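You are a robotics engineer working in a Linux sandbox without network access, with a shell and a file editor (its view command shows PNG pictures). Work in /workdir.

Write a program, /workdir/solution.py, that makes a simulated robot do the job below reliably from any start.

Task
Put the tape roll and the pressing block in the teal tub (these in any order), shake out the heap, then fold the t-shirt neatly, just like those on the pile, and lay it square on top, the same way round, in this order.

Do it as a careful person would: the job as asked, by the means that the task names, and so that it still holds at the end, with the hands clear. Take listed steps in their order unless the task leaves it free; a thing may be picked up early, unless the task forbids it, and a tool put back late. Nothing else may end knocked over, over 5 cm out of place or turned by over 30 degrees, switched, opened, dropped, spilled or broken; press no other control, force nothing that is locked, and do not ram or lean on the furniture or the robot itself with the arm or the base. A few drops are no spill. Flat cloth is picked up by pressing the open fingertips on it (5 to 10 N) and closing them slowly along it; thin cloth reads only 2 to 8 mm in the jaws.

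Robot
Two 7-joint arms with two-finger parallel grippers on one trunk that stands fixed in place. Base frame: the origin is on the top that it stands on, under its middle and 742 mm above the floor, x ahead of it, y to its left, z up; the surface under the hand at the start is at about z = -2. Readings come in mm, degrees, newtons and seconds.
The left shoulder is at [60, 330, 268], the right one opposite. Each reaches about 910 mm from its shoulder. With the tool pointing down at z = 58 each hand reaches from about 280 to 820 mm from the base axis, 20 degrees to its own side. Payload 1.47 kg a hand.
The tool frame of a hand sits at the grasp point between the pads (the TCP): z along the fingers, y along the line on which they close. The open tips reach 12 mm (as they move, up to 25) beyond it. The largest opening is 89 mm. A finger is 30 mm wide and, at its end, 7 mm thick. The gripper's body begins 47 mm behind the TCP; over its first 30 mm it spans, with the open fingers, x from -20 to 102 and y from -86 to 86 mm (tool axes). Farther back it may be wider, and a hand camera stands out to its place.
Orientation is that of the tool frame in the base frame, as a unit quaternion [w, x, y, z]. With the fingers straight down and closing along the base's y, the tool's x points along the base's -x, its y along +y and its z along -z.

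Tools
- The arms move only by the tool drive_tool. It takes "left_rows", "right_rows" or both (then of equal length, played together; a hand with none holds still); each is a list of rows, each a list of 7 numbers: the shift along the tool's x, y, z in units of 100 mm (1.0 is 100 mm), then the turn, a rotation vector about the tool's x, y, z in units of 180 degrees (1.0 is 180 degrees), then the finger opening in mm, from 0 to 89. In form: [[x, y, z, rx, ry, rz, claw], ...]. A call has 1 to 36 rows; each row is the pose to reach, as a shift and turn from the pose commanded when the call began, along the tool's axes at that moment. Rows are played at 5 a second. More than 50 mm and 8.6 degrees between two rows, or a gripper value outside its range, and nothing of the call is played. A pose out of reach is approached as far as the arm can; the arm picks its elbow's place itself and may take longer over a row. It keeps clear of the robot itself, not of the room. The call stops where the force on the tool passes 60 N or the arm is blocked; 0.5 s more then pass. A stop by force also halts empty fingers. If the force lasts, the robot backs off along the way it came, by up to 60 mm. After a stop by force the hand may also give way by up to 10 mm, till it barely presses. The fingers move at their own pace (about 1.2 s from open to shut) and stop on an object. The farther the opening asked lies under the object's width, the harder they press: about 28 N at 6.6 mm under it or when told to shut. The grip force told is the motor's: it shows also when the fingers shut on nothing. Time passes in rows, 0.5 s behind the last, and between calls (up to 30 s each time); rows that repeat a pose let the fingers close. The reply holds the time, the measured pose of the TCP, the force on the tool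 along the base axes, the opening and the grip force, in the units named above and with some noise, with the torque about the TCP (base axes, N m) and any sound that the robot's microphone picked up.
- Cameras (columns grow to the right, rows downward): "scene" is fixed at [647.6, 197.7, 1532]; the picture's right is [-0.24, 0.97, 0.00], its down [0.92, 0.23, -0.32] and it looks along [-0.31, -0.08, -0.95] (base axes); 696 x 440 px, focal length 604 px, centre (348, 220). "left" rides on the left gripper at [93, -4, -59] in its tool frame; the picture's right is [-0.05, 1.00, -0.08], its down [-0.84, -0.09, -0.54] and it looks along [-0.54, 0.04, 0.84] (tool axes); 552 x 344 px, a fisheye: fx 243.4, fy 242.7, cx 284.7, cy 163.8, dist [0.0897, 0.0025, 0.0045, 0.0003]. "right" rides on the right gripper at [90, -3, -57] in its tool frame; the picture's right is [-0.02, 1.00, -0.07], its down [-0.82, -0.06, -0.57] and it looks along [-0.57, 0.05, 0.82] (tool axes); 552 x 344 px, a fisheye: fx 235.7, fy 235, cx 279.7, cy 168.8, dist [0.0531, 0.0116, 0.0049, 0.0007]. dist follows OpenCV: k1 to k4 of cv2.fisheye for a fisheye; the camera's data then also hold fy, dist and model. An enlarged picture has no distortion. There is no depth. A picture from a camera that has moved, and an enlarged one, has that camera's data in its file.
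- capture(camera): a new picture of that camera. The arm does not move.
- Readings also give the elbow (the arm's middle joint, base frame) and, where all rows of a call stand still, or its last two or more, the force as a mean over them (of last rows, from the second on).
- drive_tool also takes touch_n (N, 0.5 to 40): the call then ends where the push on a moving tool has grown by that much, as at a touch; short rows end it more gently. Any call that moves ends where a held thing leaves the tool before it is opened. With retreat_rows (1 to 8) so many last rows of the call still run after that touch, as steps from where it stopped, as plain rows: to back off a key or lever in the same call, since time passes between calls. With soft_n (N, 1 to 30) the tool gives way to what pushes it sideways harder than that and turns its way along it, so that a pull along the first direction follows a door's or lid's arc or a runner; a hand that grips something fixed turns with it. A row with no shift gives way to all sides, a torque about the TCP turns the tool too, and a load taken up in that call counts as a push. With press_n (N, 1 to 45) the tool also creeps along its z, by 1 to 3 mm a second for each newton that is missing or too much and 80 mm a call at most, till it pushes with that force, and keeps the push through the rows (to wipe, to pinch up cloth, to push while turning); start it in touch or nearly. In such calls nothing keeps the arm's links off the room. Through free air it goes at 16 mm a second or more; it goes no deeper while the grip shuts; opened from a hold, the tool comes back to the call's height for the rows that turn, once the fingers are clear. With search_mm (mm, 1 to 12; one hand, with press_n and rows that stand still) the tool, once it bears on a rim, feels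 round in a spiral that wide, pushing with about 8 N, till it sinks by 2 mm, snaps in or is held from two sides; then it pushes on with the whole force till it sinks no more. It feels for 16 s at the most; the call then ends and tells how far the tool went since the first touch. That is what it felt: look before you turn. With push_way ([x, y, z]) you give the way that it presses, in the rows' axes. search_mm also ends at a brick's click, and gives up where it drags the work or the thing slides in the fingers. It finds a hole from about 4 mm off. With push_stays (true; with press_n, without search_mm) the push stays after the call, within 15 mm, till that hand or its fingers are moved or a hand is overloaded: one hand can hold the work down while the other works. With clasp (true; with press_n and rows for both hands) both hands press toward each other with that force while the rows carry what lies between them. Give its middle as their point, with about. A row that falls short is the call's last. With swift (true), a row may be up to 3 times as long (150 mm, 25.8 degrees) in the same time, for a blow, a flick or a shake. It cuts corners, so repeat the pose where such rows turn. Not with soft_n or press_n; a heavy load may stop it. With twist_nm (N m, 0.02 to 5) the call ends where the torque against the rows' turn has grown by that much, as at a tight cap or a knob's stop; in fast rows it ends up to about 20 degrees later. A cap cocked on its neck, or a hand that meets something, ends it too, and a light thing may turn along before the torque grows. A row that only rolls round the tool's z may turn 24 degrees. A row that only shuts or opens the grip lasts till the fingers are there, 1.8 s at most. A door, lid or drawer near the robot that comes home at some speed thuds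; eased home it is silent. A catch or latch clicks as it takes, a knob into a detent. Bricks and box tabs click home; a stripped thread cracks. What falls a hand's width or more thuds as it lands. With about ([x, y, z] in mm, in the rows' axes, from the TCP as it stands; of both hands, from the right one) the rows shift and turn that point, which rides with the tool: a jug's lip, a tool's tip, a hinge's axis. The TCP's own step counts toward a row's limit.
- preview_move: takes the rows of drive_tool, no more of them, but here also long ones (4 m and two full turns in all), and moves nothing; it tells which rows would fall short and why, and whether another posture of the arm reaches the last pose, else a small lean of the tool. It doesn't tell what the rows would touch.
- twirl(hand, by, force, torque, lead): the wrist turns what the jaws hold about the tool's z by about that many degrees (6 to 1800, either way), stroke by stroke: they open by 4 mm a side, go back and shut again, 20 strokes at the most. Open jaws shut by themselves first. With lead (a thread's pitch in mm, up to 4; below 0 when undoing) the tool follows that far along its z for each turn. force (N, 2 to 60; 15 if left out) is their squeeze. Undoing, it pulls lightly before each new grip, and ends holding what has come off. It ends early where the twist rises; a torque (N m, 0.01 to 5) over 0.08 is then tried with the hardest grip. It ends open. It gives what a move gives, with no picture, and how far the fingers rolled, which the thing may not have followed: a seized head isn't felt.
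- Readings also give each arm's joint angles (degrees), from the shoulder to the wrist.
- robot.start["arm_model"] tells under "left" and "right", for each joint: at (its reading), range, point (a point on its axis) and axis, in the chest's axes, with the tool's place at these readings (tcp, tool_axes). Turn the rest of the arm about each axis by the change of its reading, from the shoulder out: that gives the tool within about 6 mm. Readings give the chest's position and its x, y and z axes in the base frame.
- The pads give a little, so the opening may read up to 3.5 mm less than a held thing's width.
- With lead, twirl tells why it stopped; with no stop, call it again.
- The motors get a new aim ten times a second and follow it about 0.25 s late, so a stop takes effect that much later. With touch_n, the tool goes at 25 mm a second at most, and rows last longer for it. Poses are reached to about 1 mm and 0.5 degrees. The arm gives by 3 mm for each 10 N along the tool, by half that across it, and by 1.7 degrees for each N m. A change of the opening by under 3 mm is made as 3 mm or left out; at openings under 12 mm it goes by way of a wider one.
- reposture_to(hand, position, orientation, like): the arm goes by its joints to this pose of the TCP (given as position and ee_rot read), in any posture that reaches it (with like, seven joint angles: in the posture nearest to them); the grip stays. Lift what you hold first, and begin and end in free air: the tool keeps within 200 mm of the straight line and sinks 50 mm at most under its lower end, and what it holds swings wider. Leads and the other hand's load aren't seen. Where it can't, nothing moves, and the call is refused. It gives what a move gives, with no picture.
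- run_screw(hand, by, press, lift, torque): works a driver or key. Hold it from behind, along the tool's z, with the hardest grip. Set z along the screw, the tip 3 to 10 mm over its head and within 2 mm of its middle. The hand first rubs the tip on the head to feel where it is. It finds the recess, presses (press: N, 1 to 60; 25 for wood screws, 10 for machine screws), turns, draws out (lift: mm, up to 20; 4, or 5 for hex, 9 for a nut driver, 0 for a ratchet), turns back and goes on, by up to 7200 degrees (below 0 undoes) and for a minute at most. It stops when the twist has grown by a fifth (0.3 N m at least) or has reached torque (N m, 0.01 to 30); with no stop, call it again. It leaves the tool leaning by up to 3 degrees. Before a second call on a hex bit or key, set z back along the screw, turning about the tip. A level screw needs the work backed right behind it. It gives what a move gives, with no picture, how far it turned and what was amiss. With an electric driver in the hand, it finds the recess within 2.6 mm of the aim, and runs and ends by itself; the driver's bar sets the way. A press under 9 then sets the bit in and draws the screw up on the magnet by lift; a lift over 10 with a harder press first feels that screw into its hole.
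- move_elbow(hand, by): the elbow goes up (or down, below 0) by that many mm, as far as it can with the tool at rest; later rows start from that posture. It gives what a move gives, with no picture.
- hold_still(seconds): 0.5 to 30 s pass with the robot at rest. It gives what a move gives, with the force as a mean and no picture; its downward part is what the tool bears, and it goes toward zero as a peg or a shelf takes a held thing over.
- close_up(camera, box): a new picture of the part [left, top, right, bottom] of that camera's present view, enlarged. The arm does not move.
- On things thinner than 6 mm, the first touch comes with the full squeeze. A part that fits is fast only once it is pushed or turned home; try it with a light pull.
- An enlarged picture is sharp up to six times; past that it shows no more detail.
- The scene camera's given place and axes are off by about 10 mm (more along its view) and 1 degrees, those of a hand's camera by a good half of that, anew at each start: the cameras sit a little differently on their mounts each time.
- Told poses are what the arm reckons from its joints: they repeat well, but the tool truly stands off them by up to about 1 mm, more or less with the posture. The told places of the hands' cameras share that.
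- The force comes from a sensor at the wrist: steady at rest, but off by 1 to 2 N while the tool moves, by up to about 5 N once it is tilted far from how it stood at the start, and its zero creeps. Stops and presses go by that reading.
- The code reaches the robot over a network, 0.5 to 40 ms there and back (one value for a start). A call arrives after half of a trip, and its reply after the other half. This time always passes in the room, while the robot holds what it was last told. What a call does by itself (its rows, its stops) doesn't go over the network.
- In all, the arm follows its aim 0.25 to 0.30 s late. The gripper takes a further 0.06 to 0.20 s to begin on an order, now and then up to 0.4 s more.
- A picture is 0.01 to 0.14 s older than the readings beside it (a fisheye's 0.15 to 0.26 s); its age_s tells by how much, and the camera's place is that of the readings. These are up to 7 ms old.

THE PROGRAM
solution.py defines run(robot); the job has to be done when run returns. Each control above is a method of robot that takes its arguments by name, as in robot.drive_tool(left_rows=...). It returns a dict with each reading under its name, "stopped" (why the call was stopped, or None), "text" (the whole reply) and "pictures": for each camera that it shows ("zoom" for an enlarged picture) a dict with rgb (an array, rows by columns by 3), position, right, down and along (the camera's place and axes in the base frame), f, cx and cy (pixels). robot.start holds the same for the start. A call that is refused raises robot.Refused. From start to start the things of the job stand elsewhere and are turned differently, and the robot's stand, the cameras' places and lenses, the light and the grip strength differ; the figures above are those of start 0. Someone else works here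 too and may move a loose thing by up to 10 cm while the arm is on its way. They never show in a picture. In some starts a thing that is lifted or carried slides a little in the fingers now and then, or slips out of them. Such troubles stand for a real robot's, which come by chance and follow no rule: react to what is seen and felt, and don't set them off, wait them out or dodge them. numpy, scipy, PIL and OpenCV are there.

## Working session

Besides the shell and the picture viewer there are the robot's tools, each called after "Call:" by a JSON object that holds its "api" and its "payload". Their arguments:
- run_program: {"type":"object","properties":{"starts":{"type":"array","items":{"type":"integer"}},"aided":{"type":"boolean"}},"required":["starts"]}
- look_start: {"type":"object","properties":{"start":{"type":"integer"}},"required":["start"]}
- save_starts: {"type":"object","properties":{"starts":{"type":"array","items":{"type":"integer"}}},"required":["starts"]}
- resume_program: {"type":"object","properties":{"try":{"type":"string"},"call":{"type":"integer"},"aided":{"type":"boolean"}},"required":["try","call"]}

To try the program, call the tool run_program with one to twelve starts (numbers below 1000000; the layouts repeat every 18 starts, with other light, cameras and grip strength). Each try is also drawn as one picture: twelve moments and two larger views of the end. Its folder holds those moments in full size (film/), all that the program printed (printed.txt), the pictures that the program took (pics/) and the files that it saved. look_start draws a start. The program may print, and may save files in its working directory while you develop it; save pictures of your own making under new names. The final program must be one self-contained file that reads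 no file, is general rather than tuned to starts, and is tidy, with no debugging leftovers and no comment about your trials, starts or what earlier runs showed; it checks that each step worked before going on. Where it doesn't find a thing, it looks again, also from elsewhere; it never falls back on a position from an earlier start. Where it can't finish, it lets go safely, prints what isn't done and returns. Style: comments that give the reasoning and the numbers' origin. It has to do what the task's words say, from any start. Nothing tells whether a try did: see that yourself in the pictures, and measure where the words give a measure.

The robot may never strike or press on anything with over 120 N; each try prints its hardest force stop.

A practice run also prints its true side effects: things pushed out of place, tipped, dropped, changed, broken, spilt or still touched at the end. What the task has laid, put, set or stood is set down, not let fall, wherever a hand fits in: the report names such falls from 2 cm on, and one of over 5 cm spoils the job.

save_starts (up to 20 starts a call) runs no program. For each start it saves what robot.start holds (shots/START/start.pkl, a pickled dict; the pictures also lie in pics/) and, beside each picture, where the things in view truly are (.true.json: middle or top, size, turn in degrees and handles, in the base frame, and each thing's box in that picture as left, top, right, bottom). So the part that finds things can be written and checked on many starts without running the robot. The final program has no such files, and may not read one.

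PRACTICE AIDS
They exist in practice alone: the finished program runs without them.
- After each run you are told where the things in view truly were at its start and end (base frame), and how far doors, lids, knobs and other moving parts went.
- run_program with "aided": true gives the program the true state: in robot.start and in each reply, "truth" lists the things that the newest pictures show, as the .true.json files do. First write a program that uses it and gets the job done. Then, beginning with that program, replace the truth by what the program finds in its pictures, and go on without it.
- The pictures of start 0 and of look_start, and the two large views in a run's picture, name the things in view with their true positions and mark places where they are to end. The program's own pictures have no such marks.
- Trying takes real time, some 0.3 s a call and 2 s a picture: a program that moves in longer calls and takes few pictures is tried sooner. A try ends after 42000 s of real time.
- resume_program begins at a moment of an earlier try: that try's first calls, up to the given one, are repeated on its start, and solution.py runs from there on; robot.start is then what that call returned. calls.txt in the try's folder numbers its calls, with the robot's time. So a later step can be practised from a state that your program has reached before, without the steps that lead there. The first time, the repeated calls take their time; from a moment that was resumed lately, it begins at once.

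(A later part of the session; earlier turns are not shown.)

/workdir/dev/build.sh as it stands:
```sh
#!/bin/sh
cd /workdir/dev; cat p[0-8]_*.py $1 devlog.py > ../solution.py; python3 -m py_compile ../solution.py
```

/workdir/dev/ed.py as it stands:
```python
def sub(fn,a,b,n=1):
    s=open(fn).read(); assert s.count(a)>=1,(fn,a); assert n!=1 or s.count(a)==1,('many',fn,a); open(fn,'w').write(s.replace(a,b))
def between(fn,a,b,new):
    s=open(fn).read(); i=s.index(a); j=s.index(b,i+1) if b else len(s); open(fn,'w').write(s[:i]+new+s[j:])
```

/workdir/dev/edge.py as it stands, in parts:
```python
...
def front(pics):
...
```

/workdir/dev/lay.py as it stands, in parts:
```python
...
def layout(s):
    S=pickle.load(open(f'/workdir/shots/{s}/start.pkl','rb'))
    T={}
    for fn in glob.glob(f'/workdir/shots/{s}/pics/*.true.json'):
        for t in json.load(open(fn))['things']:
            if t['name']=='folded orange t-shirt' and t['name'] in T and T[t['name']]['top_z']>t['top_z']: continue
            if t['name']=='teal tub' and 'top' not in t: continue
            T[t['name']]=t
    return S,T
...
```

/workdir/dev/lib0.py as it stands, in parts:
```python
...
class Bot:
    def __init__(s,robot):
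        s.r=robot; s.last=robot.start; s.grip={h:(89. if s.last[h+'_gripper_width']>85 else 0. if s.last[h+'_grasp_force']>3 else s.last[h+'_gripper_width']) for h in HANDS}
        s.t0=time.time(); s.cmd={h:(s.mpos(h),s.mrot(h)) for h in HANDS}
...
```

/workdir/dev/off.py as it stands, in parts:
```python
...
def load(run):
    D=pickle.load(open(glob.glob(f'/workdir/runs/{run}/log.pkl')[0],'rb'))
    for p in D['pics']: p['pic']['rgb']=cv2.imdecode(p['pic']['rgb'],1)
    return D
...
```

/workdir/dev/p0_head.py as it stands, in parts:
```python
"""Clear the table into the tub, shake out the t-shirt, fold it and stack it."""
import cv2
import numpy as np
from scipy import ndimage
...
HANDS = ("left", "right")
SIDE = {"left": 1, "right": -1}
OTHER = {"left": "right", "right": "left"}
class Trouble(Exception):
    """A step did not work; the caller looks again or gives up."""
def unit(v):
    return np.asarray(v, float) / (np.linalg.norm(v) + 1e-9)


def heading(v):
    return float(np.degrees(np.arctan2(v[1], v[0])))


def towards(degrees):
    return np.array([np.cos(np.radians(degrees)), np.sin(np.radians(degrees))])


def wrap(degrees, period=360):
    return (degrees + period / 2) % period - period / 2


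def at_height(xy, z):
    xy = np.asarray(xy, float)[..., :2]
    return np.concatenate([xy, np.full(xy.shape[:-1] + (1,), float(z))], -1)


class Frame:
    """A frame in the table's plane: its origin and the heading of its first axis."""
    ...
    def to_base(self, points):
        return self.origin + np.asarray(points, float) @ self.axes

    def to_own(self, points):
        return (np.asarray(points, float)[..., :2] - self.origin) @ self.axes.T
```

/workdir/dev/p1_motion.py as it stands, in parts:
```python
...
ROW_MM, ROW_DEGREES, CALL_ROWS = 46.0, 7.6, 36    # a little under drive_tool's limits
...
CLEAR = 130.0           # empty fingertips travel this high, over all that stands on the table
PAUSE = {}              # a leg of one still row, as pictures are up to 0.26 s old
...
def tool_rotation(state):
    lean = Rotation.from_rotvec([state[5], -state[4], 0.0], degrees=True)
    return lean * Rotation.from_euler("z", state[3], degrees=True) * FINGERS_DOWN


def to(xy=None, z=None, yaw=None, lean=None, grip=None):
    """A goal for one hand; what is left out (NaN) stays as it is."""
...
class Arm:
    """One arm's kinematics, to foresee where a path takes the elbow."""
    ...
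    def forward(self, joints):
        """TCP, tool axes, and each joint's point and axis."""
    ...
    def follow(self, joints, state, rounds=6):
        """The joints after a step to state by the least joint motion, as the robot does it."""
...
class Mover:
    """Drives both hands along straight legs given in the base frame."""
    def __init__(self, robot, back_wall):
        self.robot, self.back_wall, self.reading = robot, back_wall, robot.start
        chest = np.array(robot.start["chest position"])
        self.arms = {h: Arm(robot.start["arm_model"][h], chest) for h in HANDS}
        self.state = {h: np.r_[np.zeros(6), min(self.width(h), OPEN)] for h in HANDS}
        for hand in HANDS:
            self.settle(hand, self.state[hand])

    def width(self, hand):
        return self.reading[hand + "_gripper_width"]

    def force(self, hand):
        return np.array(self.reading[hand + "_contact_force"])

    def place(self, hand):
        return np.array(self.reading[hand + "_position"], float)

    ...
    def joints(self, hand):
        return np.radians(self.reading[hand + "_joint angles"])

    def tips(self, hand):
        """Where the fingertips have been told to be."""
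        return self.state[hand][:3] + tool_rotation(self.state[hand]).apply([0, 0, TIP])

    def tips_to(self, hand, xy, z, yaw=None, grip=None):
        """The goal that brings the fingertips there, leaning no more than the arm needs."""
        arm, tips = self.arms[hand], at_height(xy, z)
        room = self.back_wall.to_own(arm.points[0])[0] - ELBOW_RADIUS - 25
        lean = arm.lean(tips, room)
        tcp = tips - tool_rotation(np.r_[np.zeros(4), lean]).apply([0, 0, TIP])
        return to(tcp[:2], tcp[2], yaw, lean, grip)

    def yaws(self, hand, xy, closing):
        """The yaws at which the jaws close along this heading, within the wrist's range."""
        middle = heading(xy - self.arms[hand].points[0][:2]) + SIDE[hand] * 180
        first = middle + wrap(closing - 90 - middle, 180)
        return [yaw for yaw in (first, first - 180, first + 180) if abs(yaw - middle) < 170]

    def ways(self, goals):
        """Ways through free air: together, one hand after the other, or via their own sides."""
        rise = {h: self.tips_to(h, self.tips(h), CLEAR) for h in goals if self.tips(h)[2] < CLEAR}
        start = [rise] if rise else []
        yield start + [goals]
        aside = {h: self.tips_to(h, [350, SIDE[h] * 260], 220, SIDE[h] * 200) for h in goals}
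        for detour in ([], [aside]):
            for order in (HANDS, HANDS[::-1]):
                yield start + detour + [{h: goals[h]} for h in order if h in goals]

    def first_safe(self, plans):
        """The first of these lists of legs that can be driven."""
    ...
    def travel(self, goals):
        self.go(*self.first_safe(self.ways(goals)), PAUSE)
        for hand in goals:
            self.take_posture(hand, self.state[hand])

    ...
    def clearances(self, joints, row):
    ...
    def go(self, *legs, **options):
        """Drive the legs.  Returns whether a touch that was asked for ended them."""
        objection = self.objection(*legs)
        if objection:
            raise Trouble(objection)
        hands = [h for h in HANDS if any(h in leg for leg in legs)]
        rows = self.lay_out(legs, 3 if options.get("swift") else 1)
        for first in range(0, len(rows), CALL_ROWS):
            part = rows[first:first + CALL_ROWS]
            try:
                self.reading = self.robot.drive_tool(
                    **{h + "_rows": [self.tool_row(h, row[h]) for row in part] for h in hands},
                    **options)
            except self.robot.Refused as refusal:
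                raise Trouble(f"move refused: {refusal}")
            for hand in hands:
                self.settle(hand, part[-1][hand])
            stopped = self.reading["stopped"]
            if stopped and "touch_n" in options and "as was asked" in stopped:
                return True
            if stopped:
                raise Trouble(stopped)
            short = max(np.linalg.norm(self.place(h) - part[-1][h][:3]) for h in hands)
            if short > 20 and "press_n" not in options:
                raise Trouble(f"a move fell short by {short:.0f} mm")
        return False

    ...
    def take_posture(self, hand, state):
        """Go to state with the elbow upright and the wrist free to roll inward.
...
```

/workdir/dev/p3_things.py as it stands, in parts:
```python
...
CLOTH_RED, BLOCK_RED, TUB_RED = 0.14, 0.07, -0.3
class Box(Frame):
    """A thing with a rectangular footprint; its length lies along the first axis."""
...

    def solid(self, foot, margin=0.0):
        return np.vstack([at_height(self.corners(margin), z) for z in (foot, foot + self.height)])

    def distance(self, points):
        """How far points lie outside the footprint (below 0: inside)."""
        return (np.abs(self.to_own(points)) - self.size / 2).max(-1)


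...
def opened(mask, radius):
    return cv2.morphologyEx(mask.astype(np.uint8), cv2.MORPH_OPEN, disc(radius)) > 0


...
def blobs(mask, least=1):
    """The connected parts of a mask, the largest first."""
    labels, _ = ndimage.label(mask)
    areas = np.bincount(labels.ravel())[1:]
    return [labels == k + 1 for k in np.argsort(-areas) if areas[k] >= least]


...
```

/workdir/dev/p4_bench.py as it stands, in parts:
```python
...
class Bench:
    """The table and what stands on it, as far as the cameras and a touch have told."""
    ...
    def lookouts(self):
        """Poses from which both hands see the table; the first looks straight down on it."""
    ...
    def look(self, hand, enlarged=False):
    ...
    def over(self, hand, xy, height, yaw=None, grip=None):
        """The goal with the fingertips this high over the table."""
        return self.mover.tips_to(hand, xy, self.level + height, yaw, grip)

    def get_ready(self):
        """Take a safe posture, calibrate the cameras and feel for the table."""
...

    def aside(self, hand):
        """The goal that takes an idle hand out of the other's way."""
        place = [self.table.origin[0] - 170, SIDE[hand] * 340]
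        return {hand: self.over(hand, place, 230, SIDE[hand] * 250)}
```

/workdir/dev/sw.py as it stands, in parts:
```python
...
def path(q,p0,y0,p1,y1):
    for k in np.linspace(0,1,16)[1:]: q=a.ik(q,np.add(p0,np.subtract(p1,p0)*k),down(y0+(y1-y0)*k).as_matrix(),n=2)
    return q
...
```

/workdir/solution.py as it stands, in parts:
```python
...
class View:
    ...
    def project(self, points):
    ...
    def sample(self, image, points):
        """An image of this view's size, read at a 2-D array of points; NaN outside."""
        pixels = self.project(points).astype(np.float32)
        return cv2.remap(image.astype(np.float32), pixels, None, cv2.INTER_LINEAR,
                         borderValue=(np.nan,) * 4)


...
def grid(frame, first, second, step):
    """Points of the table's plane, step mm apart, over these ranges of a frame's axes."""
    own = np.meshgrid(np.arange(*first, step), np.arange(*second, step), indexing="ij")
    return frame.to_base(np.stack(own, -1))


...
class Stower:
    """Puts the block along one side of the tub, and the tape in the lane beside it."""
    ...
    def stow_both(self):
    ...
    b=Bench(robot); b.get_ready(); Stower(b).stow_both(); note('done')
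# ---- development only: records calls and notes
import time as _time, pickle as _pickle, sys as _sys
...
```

```bash
cd /workdir/dev && python3 - <<'E'
from ed import *
sub('p0_head.py','import cv2\n','from itertools import islice, product\n\nimport cv2\n')
between('p1_motion.py','    def yaws(self','    def ways(self','''    def wrist_allows(self, hand, goal):
        """A quick test of the last joint's range: the camera can't pass the shoulder's side."""
        middle = heading(goal[:2] - self.arms[hand].points[0][:2]) + SIDE[hand] * 180
        return abs(goal[3] - middle) < 168

''')
sub('p4_bench.py','    def aside(self','''    def cloth(self, views, height=4):
        """Where on the plane's grid the loose shirt is: red that isn't pile or in the tub."""
        points, each = at_height(self.plane, self.level + height), []
        for view in views:
            red = view.red.copy()
            for box in (self.tub, self.pile):
                outline = cv2.convexHull(view.project(box.solid(self.level, 8, 6)).astype(np.int32))
                cv2.fillConvexPoly(red, outline, float("nan"))
            each.append(view.sample(red, points))
        on_table = self.table.to_own(self.plane)[..., 0] < 12
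        return opened((np.fmin.reduce(each) > CLOTH_RED) & on_table, 1)

    def aside(self''')
between('p3_things.py','    def solid(self','    def distance(self','''    def solid(self, foot, margin=0.0, pieces=1):
        """Points round its bottom and its top, so many pieces to a side."""
        corners = self.corners(margin)
        ring = np.linspace(corners, np.roll(corners, 1, 0), pieces, endpoint=False).reshape(-1, 2)
        return np.vstack([at_height(ring, z) for z in (foot, foot + self.height)])

''')
E
cat > p6_cloth.py <<'E'
# ---------------------------------------------------------------- handling cloth
#
# A waypoint maps each holding hand to (xy, height over the table, turn since the pinch).

PINCH_N = 7.0       # the middle of the advised 5 to 10 N
TAUT_N = 3.0        # the least pull that stands out of the force sensor's errors


class Handler:
    """Pinches, lifts, stretches, shakes and releases cloth."""

    def __init__(self, bench):
        self.bench, self.mover = bench, bench.mover
        self.yaw = {}       # of each hand that holds cloth, as it was at the pinch

    def legs(self, waypoints, **more):
        return [{**{h: self.bench.over(h, xy, height, self.yaw[h] + turn)
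                    for h, (xy, height, turn) in waypoint.items()}, **more} for waypoint in waypoints]

    def carry(self, *waypoints, step=ROW_MM):
        self.mover.go(*self.legs(waypoints, step=step))

    def grips(self, hand, spot, outward, opening):
        """The ways to pinch at spot, each as (cost, yaw, where the jaws meet).

        The jaws close along outward, the way to the cloth's free edge, and the
        inner finger stays put so that it doesn't drag the whole shirt along.
        """
        found = []
        for off in range(-540, 541, 15):
            goal = self.bench.over(hand, spot, 0, heading(outward) + 90 + off)
            closing = towards(goal[3] + 90)
            # Both tips have to meet the table, however the hand leans.
            if self.mover.wrist_allows(hand, goal) and abs(goal[4:6] @ closing) < 3:
                cost = abs(wrap(off, 180)) + 0.15 * abs(goal[3] - SIDE[hand] * 250)
                found.append((cost, goal[3], spot - closing * (closing @ unit(outward)) * opening / 2))
        return found

    def pinch(self, spots, route=lambda held: [], opening=50, thickness=4):
        """Pinch at spots (hand: (xy, outward)) in a way that allows the route to follow.

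        Returns that route's waypoints, which depend on where the jaws meet.
        """
        bench, mover, chosen = self.bench, self.mover, {}

        def plans():
            options = product(*(self.grips(h, *spots[h], opening) for h in spots))
            for option in sorted(options, key=lambda grips: sum(grip[0] for grip in grips)):
                self.yaw.update({h: grip[1] for h, grip in zip(spots, option)})
                chosen.update({h: grip[2] for h, grip in zip(spots, option)})
                after = self.legs(route(chosen))
                if all(mover.wrist_allows(h, leg[h]) for leg in after for h in leg):
                    above, down = ({h: bench.over(h, spots[h][0], z, self.yaw[h], opening) for h in spots}
                                   for z in (CLEAR, thickness + 5))
                    above.update({h: bench.aside(h)[h] for h in HANDS if h not in self.yaw})
                    for way in islice(mover.ways(above), 3):
                        yield way + [above, down] + after

        plan = mover.first_safe(islice(plans(), 60))
        waypoints = route(chosen)
        above, down = plan[len(plan) - len(waypoints) - 2:][:2]
        mover.travel(above)
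        mover.go(down)
        shut = {h: to(mover.state[h][:2] + chosen[h] - spots[h][0], grip=0) for h in spots}
        mover.go({"rows": 3}, {**shut, "rows": 5, "ease": True}, press_n=PINCH_N)
        note('pinch', {h: (round(self.yaw[h]), mover.width(h), mover.reading[h + '_grasp_force']) for h in spots})  #dev
        if min(mover.width(h) for h in spots) < 0.6:
            raise Trouble("a pinch caught no cloth")
        return waypoints

    def release(self, opening=45):
        """Open the holding hands and lift them off."""
        hands, self.yaw = list(self.yaw), {}
        self.mover.go({h: to(grip=opening) for h in hands})
        self.mover.go({**{h: to(z=self.mover.state[h][2] + 50) for h in hands}, "step": 25})

    def span(self):
        return float(np.linalg.norm(self.mover.tips("left") - self.mover.tips("right")))

    def stretch(self):
        """Pull the hands apart until the cloth between them is taut; returns their distance."""
        mover = self.mover
        apart = unit(mover.tips("left") - mover.tips("right"))
        ends = {h: mover.tips(h) + SIDE[h] * 70 * apart for h in HANDS}
        mover.go({**{h: mover.tips_to(h, end, end[2]) for h, end in ends.items()}, "step": 5},
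                 touch_n=TAUT_N)
        note('stretch', self.span(), mover.force('left'), mover.force('right'))  #dev
        return self.span()

    def shake(self):
        """Jerk the holding hands down and up, with some slack between them."""
        top = {h: self.mover.state[h].copy() for h in self.yaw}
        middle = np.mean([state[:2] for state in top.values()], axis=0)
        for state in top.values():
            state[:2] += 8 * unit(middle - state[:2])
        low = {h: to(state[:2] + 25 * unit(middle - state[:2]), state[2] - 100) for h, state in top.items()}
        self.mover.go(low, top, low, top, PAUSE, swift=True)


def abreast(frame, ahead, height, span, turn=0.0):
    """The waypoint with the hands side by side, across a frame's first axis."""
    return {h: (frame.to_base([ahead, SIDE[h] * span / 2]), height, turn) for h in HANDS}


def corner_of(points, direction):
    """The outermost of these points in a direction, as a spot to pinch: (xy, outward)."""
    tip = points[np.argmax(points @ direction)]
    outward = unit(tip - points[np.linalg.norm(points - tip, axis=1) < 40].mean(0))
    return tip - 20 * outward, outward


E
cat > p7_open.py <<'E'
# ---------------------------------------------------------------- shaking out
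#
# The shirt's own frame has its origin in the middle of the hem and points to the collar.

HALF_SHIRT = np.array([[0, 132], [245, 132], [235, 190], [335, 220], [390, 50]], float)
DIAGONAL = 455.0    # only from a hem corner to the other side's sleeve is it farther than this


class Opener:
    """Turns the heap into a shirt that lies flat on its front."""

    def __init__(self, bench, handler):
        self.bench, self.mover, self.handler = bench, bench.mover, handler
        sides = (bench.table.to_own(bench.pile.corners(20))[:, 1].min(),
                 bench.table.to_own(bench.tub.corners())[:, 1].max())
        # On the front edge, halfway between the pile's board and the tub.
        self.gap = Frame(bench.table.to_base([0, np.mean(sides)]), bench.table.angle)
        self.place = self.choose_place()
        note('gap', self.gap.origin, np.array(sides), 'place', self.place.origin, self.place.angle)  #dev

    def choose_place(self):
        """Where the flat shirt has most room, with its hem in easy reach."""
        bench, best = self.bench, (-np.inf, None)
        half = np.vstack([np.linspace(a, b, 6) for a, b in zip(HALF_SHIRT, HALF_SHIRT[1:])])
        outline = np.vstack([half, half * [1, -1], [[0, 0]]])
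        shoulders = np.array([arm.points[0][:2] for arm in self.mover.arms.values()])
        for x, y, angle in product(range(110, 260, 10), range(-140, 60, 10), range(-24, 13, 4)):
            place = Frame([x, y], angle)
            points = place.to_base(outline)
            room = np.array([bench.pile.distance(points).min() - 20, bench.tub.distance(points).min() - 5,
                             -bench.table.to_own(points)[:, 0].max(), points[:, 0].min() - 85,
                             np.linalg.norm(points[:, None] - shoulders, axis=2).min() - 170])
            score = -np.exp(-room / 15).sum() - 0.005 * abs(angle)
            if score > best[0]:
                best = (score, place)
        return best[1]

    def cloth_points(self, views):
        parts = blobs(self.bench.cloth(views), 400)
        if not parts:
            raise Trouble("the shirt is not to be seen")
        return self.bench.plane[parts[0]]

    def overview(self):
        self.mover.travel(self.bench.lookouts()[0])
        return [self.bench.look(h, enlarged=True) for h in HANDS]

    def pick_up_heap(self):
        """Pinch what sticks out of the heap most; there it is only a few layers thick."""
        points = self.cloth_points(self.overview())
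        middle = points.mean(0)
        room = np.minimum.reduce([self.bench.pile.distance(points) - 55, self.bench.tub.distance(points) - 40,
                                  points[:, 0] - 170, -self.bench.table.to_own(points)[:, 0] - 15])
        tip = points[np.argmax(np.linalg.norm(points - middle, axis=1) + 2 * np.minimum(room, 0))]
        hand = "right" if tip[1] > -60 or tip[0] > 300 else "left"
        near = points[np.linalg.norm(points - tip, axis=1) < 50]
        self.handler.pinch({hand: corner_of(near, tip - middle)}, opening=55, thickness=14)
        return hand

    def take_lowest(self, holder):
        """Shake the shirt out from one hand; the other takes what hung lowest.

        Lowered along a slant, the shirt lies down in a line with that point at its end.
        """
        bench, handler, picker, side = self.bench, self.handler, OTHER[holder], SIDE[holder]
        start = self.gap.to_base([max(-370, 190 - self.gap.origin[0]), 20 - side * 50])
        end = start + 470 * unit(self.gap.to_base([40, side * 190]) - start)
        handler.yaw[holder] = side * 250
        handler.carry({holder: (self.mover.tips(holder)[:2] * 0.6 + start * 0.4, 200, 0)},
                      {holder: (start, 510, 0)})
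        self.mover.take_posture(holder, self.mover.state[holder])
        handler.shake()
        watch = bench.over(picker, start + 120 * unit(end - start) - [0, side * 70], 260, -side * 260, 55)
        drag = handler.legs([{holder: (end, 150, 0)}], step=40)[0]
        self.mover.go(*self.mover.first_safe([[{**drag, picker: watch}], [drag, {picker: watch}]]), PAUSE)
        handler.pinch({picker: corner_of(self.cloth_points([bench.look(picker)]), start - end)})

    def let_go(self, hand):
        del self.handler.yaw[hand]
        self.mover.go({hand: to(grip=55), "rows": 4}, self.bench.aside(hand))

    def hold_out(self, height):
        """Lift the shirt between both hands, stretch it and shake it; returns the span."""
        self.handler.yaw = {h: SIDE[h] * 260 for h in HANDS}
        self.handler.carry(abreast(self.gap, -130, height, self.handler.span()))
        return self.handler.stretch()

    def take_diagonal(self):
        """Hand over from lowest point to lowest point: that ends at a hem corner and a sleeve."""
        holder = self.pick_up_heap()
        for _ in range(4):
            self.take_lowest(holder)
            note('span', self.handler.span())  #dev
            if self.handler.span() > DIAGONAL - 70:
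                span = self.hold_out(350)
                if span > DIAGONAL:
                    return span
                self.handler.carry(abreast(self.gap, -200, 330, 280))
            self.let_go(holder)
            holder = OTHER[holder]
        raise Trouble("the shirt stays tangled")

    def take_sleeves(self, span):
        """The free sleeve hangs lowest, and nearer to the hand with the hem; that hand takes it."""
        bench, handler, ahead = self.bench, self.handler, self.gap.axes[0]
        handler.shake()
        handler.carry(abreast(self.gap, -30, 320, span - 20), abreast(self.gap, -250, 130, span - 50), step=35)
        spot, _ = corner_of(self.cloth_points([bench.look(h) for h in HANDS]), ahead)
        hand = "left" if self.gap.to_own(spot)[1] > 0 else "right"
        note('free sleeve', spot, self.gap.to_own(spot))  #dev
        bench.robot.capture(camera='scene')  #dev
        handler.carry(abreast(self.gap, -250, 100, span - 170))
        del handler.yaw[hand]
        self.mover.go({hand: to(grip=55), "rows": 4},
                      {hand: bench.over(hand, spot + [0, SIDE[hand] * 30], 220)}, PAUSE)
        points = self.cloth_points([bench.look(hand)])
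        handler.pinch({hand: corner_of(points, ahead)})

    def lay_by_sleeves(self):
        """Draw the shirt toward the robot; that leaves the hem flat and free at the front."""
        span = self.hold_out(390)
        self.handler.shake()
        near = max(-350, 170 - self.gap.origin[0])
        self.handler.carry(abreast(self.gap, 20, 350, span - 15), abreast(self.gap, -200, 170, span - 25),
                           abreast(self.gap, near, 390 + near, 280), step=35)
        self.handler.release()


E
cat > e7.py <<'E'
import random
def T(b): return b.robot.things['orange t-shirt']
def lay_by_hem(op, var):
    b,hd=op.bench,op.handler
    pts=op.cloth_points(op.overview()); oc=np.array(T(b)['own_corners'])[:,:2]
    seen=np.array([pts[np.argmax(pts@op.gap.axes.T@[1,s*0.8])] for s in (1,-1)])
    hem=oc[:2][np.argsort(-oc[:2,1])]; note('hem seen',seen,'true',hem,'open',T(b)['lies_open'])
    across=unit(hem[0]-hem[1]); out=np.array([across[1],-across[0]])
    if out@(hem.mean(0)-pts.mean(0))<0: out=-out
    if var['hem']=='par': spots={h:(c-10*out-SIDE[h]*20*across,SIDE[h]*across) for h,c in zip(HANDS,hem)}
    else: spots={h:(c-12*out-SIDE[h]*15*across,out) for h,c in zip(HANDS,hem)}
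    P=op.place; turn=wrap(P.angle+90-heading(across))
    def route(held):
        span=np.linalg.norm(held['left']-held['right'])
        return [abreast(P,300,420,span,turn),abreast(P,20,8,span,turn)]
    w=hd.pinch(spots,route,opening=42)
    hd.carry(w[0]); span=hd.stretch()-6; hd.shake()
    edge=-b.table.to_own(P.origin)[0]
    if var['edge']: way=[abreast(P,edge+70,400,span,turn),abreast(P,edge+70,220,span,turn),abreast(P,edge-100,110,span,turn),abreast(P,60,25,span,turn),abreast(P,20,8,span,turn)]
    else: way=[abreast(P,edge+50,390,span,turn),abreast(P,220,150,span,turn),abreast(P,60,25,span,turn),abreast(P,20,8,span,turn)]
    hd.carry(*way,step=35); hd.release()
def side_fold(op,s,F,var):
    b,hd=op.bench,op.handler
    oc=F.to_own(np.array(T(b)['own_corners'])); hem=oc[:2][np.argmax(s*oc[:2,1])]; sl=oc[2:][np.argmax(s*oc[2:,1])]
    near='left' if s>0 else 'right'; far=OTHER[near]
    if var['side']=='par': spots={near:(F.to_base(hem+[22,-s*8]),-F.axes[0]),far:(F.to_base(sl+[-22,-s*16]),F.axes[0])}
    else: spots={near:(F.to_base(hem+[18,-s*8]),s*F.axes[1]),far:(F.to_base(sl+[-20,-s*16]),s*F.axes[1])}
    def route(held):
        own={h:F.to_own(p) for h,p in held.items()}
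        return [{h:(F.to_base([p[0],s*88+(p[1]-s*88)*c-s*var['over']*(1-c)/2*(h==near)]),10+max(abs(p[1])-88,25)*z,0) for h,p in own.items()} for c,z in ((0.6,0.45),(0,0.8),(-0.6,0.45),(-1,0.02))]
    hd.carry(*hd.pinch(spots,route,opening=40),step=25); hd.release(35); op.overview()
def run(robot):
    var=dict(hem=random.choice(['par','across']),edge=random.choice([0,1]),side=random.choice(['par','across']),over=random.choice([10,30]),carry=random.choice(['collar','fold']))
    rnd=random.Random(str(robot.start['right_position'])); var={k:rnd.choice(v) for k,v in dict(hem=['par','across'],edge=[0,1],side=['par','across'],over=[10,30],carry=['collar','fold']).items()}
    note('var',var)
    b=Bench(robot); b.get_ready(); Stower(b).stow_both()
    hd=Handler(b); op=Opener(b,hd)
    op.take_sleeves(op.take_diagonal()); op.lay_by_sleeves()
    lay_by_hem(op,var); op.overview(); note('STAGE flat',T(b))
    if T(b)['lies_open']<0.8:
        lay_by_hem(op,var); op.overview(); note('STAGE flat2',T(b)); return
    oc=np.array(T(b)['own_corners'])[:,:2]; F=Frame(oc[:2].mean(0),heading(np.array(T(b)['neck'][:2])-oc[:2].mean(0)))
    for s in (1,-1): side_fold(op,s,F,var); note('STAGE side',T(b))
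E
./build.sh e7.py
cat > mock.py <<'E'
"""Kinematic mock: rows are played on the arm model; perception is stubbed by the test."""
import pickle,sys,time,numpy as np
src=open('/workdir/solution.py').read().split('# ---- development only')[0]
exec(compile(src,'solution.py','exec'))
NOTES=[]
def note(*a): NOTES.append(' '.join(str(np.round(x,0).tolist()) if isinstance(x,(np.ndarray,float)) else str(x) for x in a))
def snap(*a): pass
L=pickle.load(open('/workdir/dev/layouts.pkl','rb'))
class Robot:
    class Refused(Exception): pass
    def __init__(s,k):
        s.start=dict(L[k][3]); s.things=dict(L[k][2]); s.t=0; s.tc=0; s.span=490; s.rep=0
        s.arms={h:Arm(s.start['arm_model'][h],np.array(s.start['chest position'])) for h in HANDS}
        s.q={h:np.radians(s.start[h+'_joint angles']) for h in HANDS}; s.w={h:89 for h in HANDS}
    def read(s,stopped=None):
        r={'stopped':stopped,'time':s.t}
        for h in HANDS:
            p,R,_,_=s.arms[h].forward(s.q[h])
            r.update({h+'_position':p,h+'_ee_rot':np.roll(Rotation.from_matrix(R).as_quat(),1),h+'_joint angles':np.degrees(s.q[h]),h+'_gripper_width':max(s.w[h],4),h+'_contact_force':[0,0,0],h+'_grasp_force':28})
        return r
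    def capture(s,**k): pass
    def reposture_to(s,hand,like,**k): s.q[hand]=np.radians(like); s.rep+=1; return s.read()
    def drive_tool(s,**k):
        hs=[h for h in HANDS if h+'_rows' in k]; P={h:s.arms[h].forward(s.q[h])[:2] for h in hs}; assert hs
        n=len(k[hs[0]+'_rows']); s.t+=0.5+0.2*n; s.tc+=(0.5+0.2*n)*(min(s.w.values())==0)
        for i in range(n):
            for h in hs:
                r=np.array(k[h+'_rows'][i]); p=P[h][0]+P[h][1]@r[:3]*100; R=Rotation.from_matrix(P[h][1])*Rotation.from_rotvec(r[3:6]*np.pi)
                fz=R.apply([0,0,1.]); st=np.r_[p,0,unit(fz[:2])*np.degrees(np.arccos(np.clip(-fz[2],-1,1))),0]; st[3]-=(tool_rotation(st).inv()*R).as_rotvec(degrees=True)[2]
                s.q[h]=s.arms[h].follow(s.q[h],st); s.w[h]=r[6]
            if 'touch_n' in k and i==min(3,n-1): return s.read('as was asked')
        return s.read()
def bench(k):
    r=Robot(k); b=Bench.__new__(Bench); b.robot=r; b.table=Frame(L[k][0],L[k][1]); T=L[k][2]
    b.mover=Mover(r,Frame(b.table.to_base([-780,0]),b.table.angle)); b.plane=grid(b.table,(-520,30),(-560,520),2); b.level=-3
    t=T['teal tub']; b.tub=Box(t['top'],wrap(t['yaw']+90,180),np.array(t['size'][::-1])+10,41)
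    t=T.get('folded orange t-shirt') or {'centre':[400,260],'corners':[[0,0],[0,0],[0,1],[0,0]]}; c=np.array(t['corners']); b.pile=Box(t['centre'],{1:79,5:-73}.get(k,heading(c[2]-c[3])-90),(214,184),46)
    b.look=lambda *a,**k:None
    first=b.lookouts()[0]; b.mover.go({'right':first['right']})
    for h in HANDS[::-1]: b.mover.take_posture(h,first[h])
    return b
E
cat > t_mock.py <<'E'
from mock import *
import traceback
for k in map(int,sys.argv[1:]):
    t0=time.time(); NOTES.clear(); b=bench(k); hd=Handler(b); op=Opener(b,hd); rng=np.random.default_rng(k); cnt=[0]
    def blob(c,r): P=b.plane.reshape(-1,2); return P[np.linalg.norm(P-c,axis=1)<r]
    def cp(views):
        who=sys._getframe(1).f_code.co_name
        if who=='pick_up_heap': return blob(b.table.to_base([-260,-50]),110)
        if who=='take_lowest':
            l=sys._getframe(1).f_locals; cnt[0]+=1; return blob(l['start']+unit(l['end']-l['start'])*(250 if cnt[0]==1 else 50)+rng.normal(0,10,2),50)
        if who=='take_sleeves': return blob(op.gap.to_base([-90,80*(-1)**k]),50)
        return blob(op.gap.to_base([-200,0]),150)
    op.cloth_points=cp
    try:
        op.take_sleeves(op.take_diagonal()); op.lay_by_sleeves()
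        for var in (dict(hem='par',edge=1,side='par',over=30),dict(hem='across',edge=0,side='across',over=30)):
            b.robot.things['orange t-shirt']=dict(own_corners=op.gap.to_base([[-50,130],[-50,-130],[-300,200],[-300,-200]]),lies_open=1)
            lay_by_hem(op,var); op.overview()
            b.robot.things['orange t-shirt']=dict(own_corners=op.place.to_base([[0,130],[0,-130],[335,220],[335,-220]]),lies_open=1)
            for s in (1,-1): side_fold(op,s,op.place,var)
    except Trouble as e: print('TROUBLE',e,[f.name for f in traceback.extract_tb(e.__traceback__)][1:])
    ob=[n for n in NOTES if n.startswith('obj')]
    print(k,f'cpu {time.time()-t0:.0f} t {b.robot.t:.0f} cloth {b.robot.tc:.0f} rep {b.robot.rep}',NOTES[0],len(ob),ob[:1])
E
python3 t_mock.py 2 6 10 3 & python3 t_mock.py 0 5 14 17; wait
```

```text
TROUBLE arms too close at [array([320., 150., 430.,   0.]), array([387.,  75., 252.,  10.])] ['side_fold', 'pinch', 'first_safe']
2 cpu 4 t 198 cloth 94 rep 14 gap [500.0, 2.0] [237.0, -233.0] place [110.0, 0.0] 0.0 81 ['objection arms too close at [array([237., 137., 306., 120.]), array([ 366.,    7.,  306., -120.])]']
TROUBLE arms too close at [array([438., 150., 430.,   0.]), array([ 515.,   33.,  244., -193.])] ['side_fold', 'pinch', 'first_safe']
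6 cpu 3 t 112 cloth 74 rep 7 gap [610.0, -106.0] [117.0, -330.0] place [190.0, 40.0] -20.0 60 ['objection back wall too close at [array([287., 146., 201., 205.]), array([ 533.,   75.,  201., -238.])]']
TROUBLE arms too close at [array([320., 150., 430.,   0.]), array([441.,  77., 207., -22.])] ['side_fold', 'pinch', 'first_safe']
10 cpu 4 t 201 cloth 95 rep 15 gap [488.0, -120.0] [49.0, -291.0] place [120.0, 0.0] -12.0 85 ['objection back wall too close at [array([204., 123., 217., 197.]), array([ 434.,   67.,  217., -215.])]']
TROUBLE arms too close at [array([416., 153., 431.,   0.]), array([ 500.,   38.,  215., -223.])] ['side_fold', 'pinch', 'first_safe']
3 cpu 3 t 113 cloth 74 rep 7 gap [594.0, -110.0] [102.0, -322.0] place [160.0, 10.0] -20.0 60 ['objection back wall too close at [array([272., 126., 223., 186.]), array([ 497.,   32.,  223., -216.])]']
TROUBLE arms too close at [array([348., 150., 430.,   0.]), array([ 420.,   47.,  251., -120.])] ['side_fold', 'pinch', 'first_safe']
0 cpu 4 t 198 cloth 96 rep 13 gap [525.0, -83.0] [151.0, -316.0] place [120.0, 0.0] -8.0 78 ['objection back wall too close at [array([205., 125., 219., 198.]), array([ 431.,   83.,  219., -210.])]']
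5 cpu 4 t 245 cloth 103 rep 10 gap [557.0, -119.0] [58.0, -296.0] place [170.0, 30.0] -24.0 53 ['objection back wall too close at [array([262., 135., 194., 208.]), array([ 515.,   52.,  194., -249.])]']
TROUBLE arms too close at [array([332., 150., 430.,   0.]), array([ 399.,   52.,  254., -125.])] ['side_fold', 'pinch', 'first_safe']
14 cpu 4 t 200 cloth 96 rep 14 gap [509.0, -79.0] [121.0, -279.0] place [110.0, -10.0] -4.0 84 ['objection back wall too close at [array([187., 119., 219., 201.]), array([ 411.,   93.,  219., -207.])]']
TROUBLE arms too close at [array([428., 150., 430.,   0.]), array([ 493.,   34.,  246., -188.])] ['side_fold', 'pinch', 'first_safe']
17 cpu 3 t 112 cloth 73 rep 7 gap [608.0, -76.0] [177.0, -330.0] place [170.0, 20.0] -16.0 60 ['objection back wall too close at [array([268., 135., 210., 201.]), array([ 506.,   71.,  210., -226.])]']
```

```bash
cd /workdir/dev && cat > /tmp/a.py <<'E'
import sys; sys.path.insert(0,'/workdir/dev')
from mock import *
for k in (6,10):
  b=bench(k); m=b.mover; print(m.back_wall.to_own([60,330]),m.back_wall.to_own([60,-330]))
  for xy in ([287,146],[235,150],[160,120],[200,123]):
    for z in (10,130,200):
        g=b.over('left',xy,z,200,40); m.take_posture('left',g); j=m.joints('left'); P=m.arms['left'].forward(j)[2]
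        print(xy,z,g[4:6].round(),np.degrees(j).round(),P[2].round(),P[3].round(),{k:round(v) for k,v in m.clearances({h:m.joints(h) for h in HANDS},m.state).items()})
E
python3 /tmp/a.py; grep -h -o "upper arm[^']*" ../runs/005_*/printed.txt | sort | uniq -c | head; cat ../runs/005_start1/printed.txt ../runs/005_start8/printed.txt| grep -i "blocked" | cut -c1-420 | head -5
```

```text
[200.83840564 290.30690247] [ 246.87767832 -368.0853707 ]
[287, 146] 10 [ 0. -0.] [ 31.  -7.   9. 165.   3.  22.  57.] [ 27. 349. 558.] [ 67. 316. 565.] {'arms': 292, 'post': 185, 'own base': 137, 'back wall': 106, 'side wall': 255}
[287, 146] 130 [ 0. -0.] [ 28. -31.  11. 158.   7.  52.  53.] [-72. 399. 520.] [-38. 369. 546.] {'arms': 238, 'post': 185, 'own base': 139, 'back wall': 6, 'side wall': 222}
[287, 146] 200 [-4.  3.] [ 28. -31.  11. 158.   7.  52.  53.] [-72. 399. 520.] [-38. 369. 546.] {'arms': 238, 'post': 185, 'own base': 139, 'back wall': 6, 'side wall': 222}
[235, 150] 10 [ 0. -0.] [ 35. -16.  14. 173.  10.  23.  59.] [ -6. 376. 550.] [ 27. 337. 564.] {'arms': 323, 'post': 159, 'own base': 92, 'back wall': 72, 'side wall': 250}
[235, 150] 130 [-5.  5.] [ 32. -34.  14. 158.   8.  62.  59.] [-77. 416. 512.] [-48. 383. 540.] {'arms': 247, 'post': 159, 'own base': 107, 'back wall': -6, 'side wall': 209}
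[235, 150] 200 [-8.  9.] [ 32. -34.  14. 158.   8.  62.  59.] [-77. 416. 512.] [-48. 383. 540.] {'arms': 247, 'post': 159, 'own base': 107, 'back wall': -6, 'side wall': 209}
[160, 120] 10 [-1.  3.] [ 49. -18.  20. 173.  14.  28.  75.] [ -1. 400. 546.] [ 16. 352. 561.] {'arms': 297, 'post': 78, 'own base': 73, 'back wall': 60, 'side wall': 235}
[160, 120] 130 [-1.  3.] [ 43. -45.  22. 164.  17.  63.  70.] [-92. 473. 473.] [-81. 435. 508.] {'arms': 292, 'post': 98, 'own base': 77, 'back wall': -42, 'side wall': 160}
[160, 120] 200 [-3.  6.] [ 43. -45.  22. 164.  17.  63.  70.] [-92. 473. 473.] [-81. 435. 508.] {'arms': 292, 'post': 98, 'own base': 77, 'back wall': -42, 'side wall': 160}
[200, 123] 10 [ 0. -0.] [ 42. -16.  17. 173.  12.  23.  68.] [ -1. 385. 549.] [ 24. 341. 563.] {'arms': 316, 'post': 115, 'own base': 87, 'back wall': 69, 'side wall': 246}
[200, 123] 130 [-1.  2.] [ 38. -41.  18. 163.  14.  59.  65.] [-90. 448. 490.] [-71. 412. 522.] {'arms': 267, 'post': 121, 'own base': 94, 'back wall': -30, 'side wall': 182}
[200, 123] 200 [-3.  5.] [ 38. -41.  18. 163.  14.  59.  65.] [-90. 448. 490.] [-71. 412. 522.] {'arms': 267, 'post': 121, 'own base': 94, 'back wall': -30, 'side wall': 182}
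[307.41871221 282.1474374 ] [ 376.40749797 -374.23701354]
[287, 146] 10 [ 0. -0.] [ 31.  -7.   9. 165.   3.  22.  57.] [ 27. 349. 559.] [ 67. 316. 565.] {'arms': 244, 'post': 185, 'own base': 137, 'back wall': 212, 'side wall': 263}
[287, 146] 130 [ 0. -0.] [ 28. -31.  11. 158.   7.  52.  53.] [-72. 399. 520.] [-38. 370. 546.] {'arms': 201, 'post': 185, 'own base': 139, 'back wall': 111, 'side wall': 234}
[287, 146] 200 [ 0. -0.] [ 28. -31.  11. 158.   7.  52.  53.] [-72. 399. 520.] [-38. 370. 546.] {'arms': 201, 'post': 185, 'own base': 139, 'back wall': 111, 'side wall': 234}
[235, 150] 10 [ 0. -0.] [ 35. -16.  14. 173.  10.  23.  59.] [ -6. 376. 550.] [ 27. 337. 564.] {'arms': 266, 'post': 159, 'own base': 92, 'back wall': 179, 'side wall': 259}
[235, 150] 130 [ 0. -0.] [ 31. -42.  15. 165.  12.  57.  56.] [-109.  431.  485.] [-84. 400. 519.] {'arms': 216, 'post': 155, 'own base': 96, 'back wall': 61, 'side wall': 208}
[235, 150] 200 [-2.  2.] [ 31. -42.  15. 165.  12.  57.  56.] [-109.  431.  485.] [-84. 400. 519.] {'arms': 216, 'post': 155, 'own base': 96, 'back wall': 61, 'side wall': 208}
[160, 120] 10 [-1.  3.] [ 49. -18.  20. 173.  14.  28.  75.] [ -1. 399. 546.] [ 16. 352. 562.] {'arms': 268, 'post': 78, 'own base': 73, 'back wall': 167, 'side wall': 245}
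[160, 120] 130 [-1.  3.] [ 43. -45.  22. 165.  17.  63.  70.] [-92. 473. 474.] [-80. 435. 509.] {'arms': 214, 'post': 98, 'own base': 77, 'back wall': 62, 'side wall': 173}
[160, 120] 200 [-3.  6.] [ 43. -45.  22. 165.  17.  63.  70.] [-92. 473. 474.] [-80. 435. 509.] {'arms': 214, 'post': 98, 'own base': 77, 'back wall': 62, 'side wall': 173}
[200, 123] 10 [ 0. -0.] [ 42. -16.  17. 173.  12.  23.  68.] [ -1. 385. 549.] [ 24. 341. 563.] {'arms': 263, 'post': 115, 'own base': 87, 'back wall': 176, 'side wall': 255}
[200, 123] 130 [ 0. -0.] [ 38. -43.  19. 165.  15.  58.  64.] [-99. 453. 481.] [-80. 418. 515.] {'arms': 206, 'post': 123, 'own base': 90, 'back wall': 64, 'side wall': 190}
[200, 123] 200 [-2.  2.] [ 38. -43.  19. 165.  15.  58.  64.] [-99. 453. 481.] [-80. 418. 515.] {'arms': 206, 'post': 123, 'own base': 90, 'back wall': 64, 'side wall': 190}
      2 upper arm leant on something, up to 111 N
      1 upper arm leant on something, up to 16 N
      1 upper arm leant on something, up to 20 N
      2 upper arm leant on something, up to 32 N
      1 upper arm leant on something, up to 49 N
      1 upper arm leant on something, up to 6 N
      1 upper arm leant on something, up to 7 N
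      1 upper arm leant on something, up to 88 N
      4 upper arm on something outside); the  [
[17.5|191] drag l [330.0, 362.0, 330.0] F[0.0, -0.6, 1.0] w54.7 g0.0 r [301.0, -265.0, 242.0] F[-0.3, 0.5, -0.3] w3.1 g28.5 stopped in row 15 (right hand): the arm was blocked (upper arm on something outside); the  ['the right upper arm leant on something, up to 49 N', 'hardest press of base, trunk or arm so far: 48 N', 'stops so far: 1']
[44.8|509] lay l [251.0, 257.0, 137.0] F[-0.3, -0.2, -0.2] w0.0 g21.0 r [264.0, -332.0, 137.0] F[-0.6, 0.8, -0.3] w7.2 g21.5 stopped in row 13 (right hand): the arm was blocked (upper arm on something outside); the  ['the left upper arm leant on something, up to 111 N', 'hardest press of base, trunk or arm so far: 157 N', 'stops so far: 2']
[2.0|2] view l [343.0, 360.0, 330.0] F[-1.0, 1.0, 0.2] w54.7 g0.1 r [548.0, -32.0, 277.0] F[0.0, -0.1, -0.1] w88.8 g0.1 stopped in row 7 (left hand): the arm was blocked (forearm on something outside); the comm ['the left forearm leant on something, up to 53 N', 'hardest press of base, trunk or arm so far: 52 N', 'stops so far: 1']
[21.7|282] drag l [343.0, 359.0, 330.0] F[-1.0, 0.6, 0.1] w54.7 g0.0 r [312.0, -86.0, 277.0] F[-0.1, 0.5, 1.2] w3.1 g8.3 stopped in row 12 (right hand): the arm was blocked (upper arm on something outside); the  ['the right upper arm leant on something, up to 111 N', 'hardest press of base, trunk or arm so far: 110 N', 'stops so far: 2']
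[61.7|590] lay l [253.0, 266.0, 139.0] F[-0.2, 0.0, -0.1] w0.0 g23.2 r [253.0, -324.0, 137.0] F[0.3, 0.2, -0.1] w1.2 g28.3 stopped in row 13 (right hand): the arm was blocked (upper arm on something outside); the  ['the right upper arm leant on something, up to 88 N', 'hardest press of base, trunk or arm so far: 110 N', 'stops so far: 3']
```

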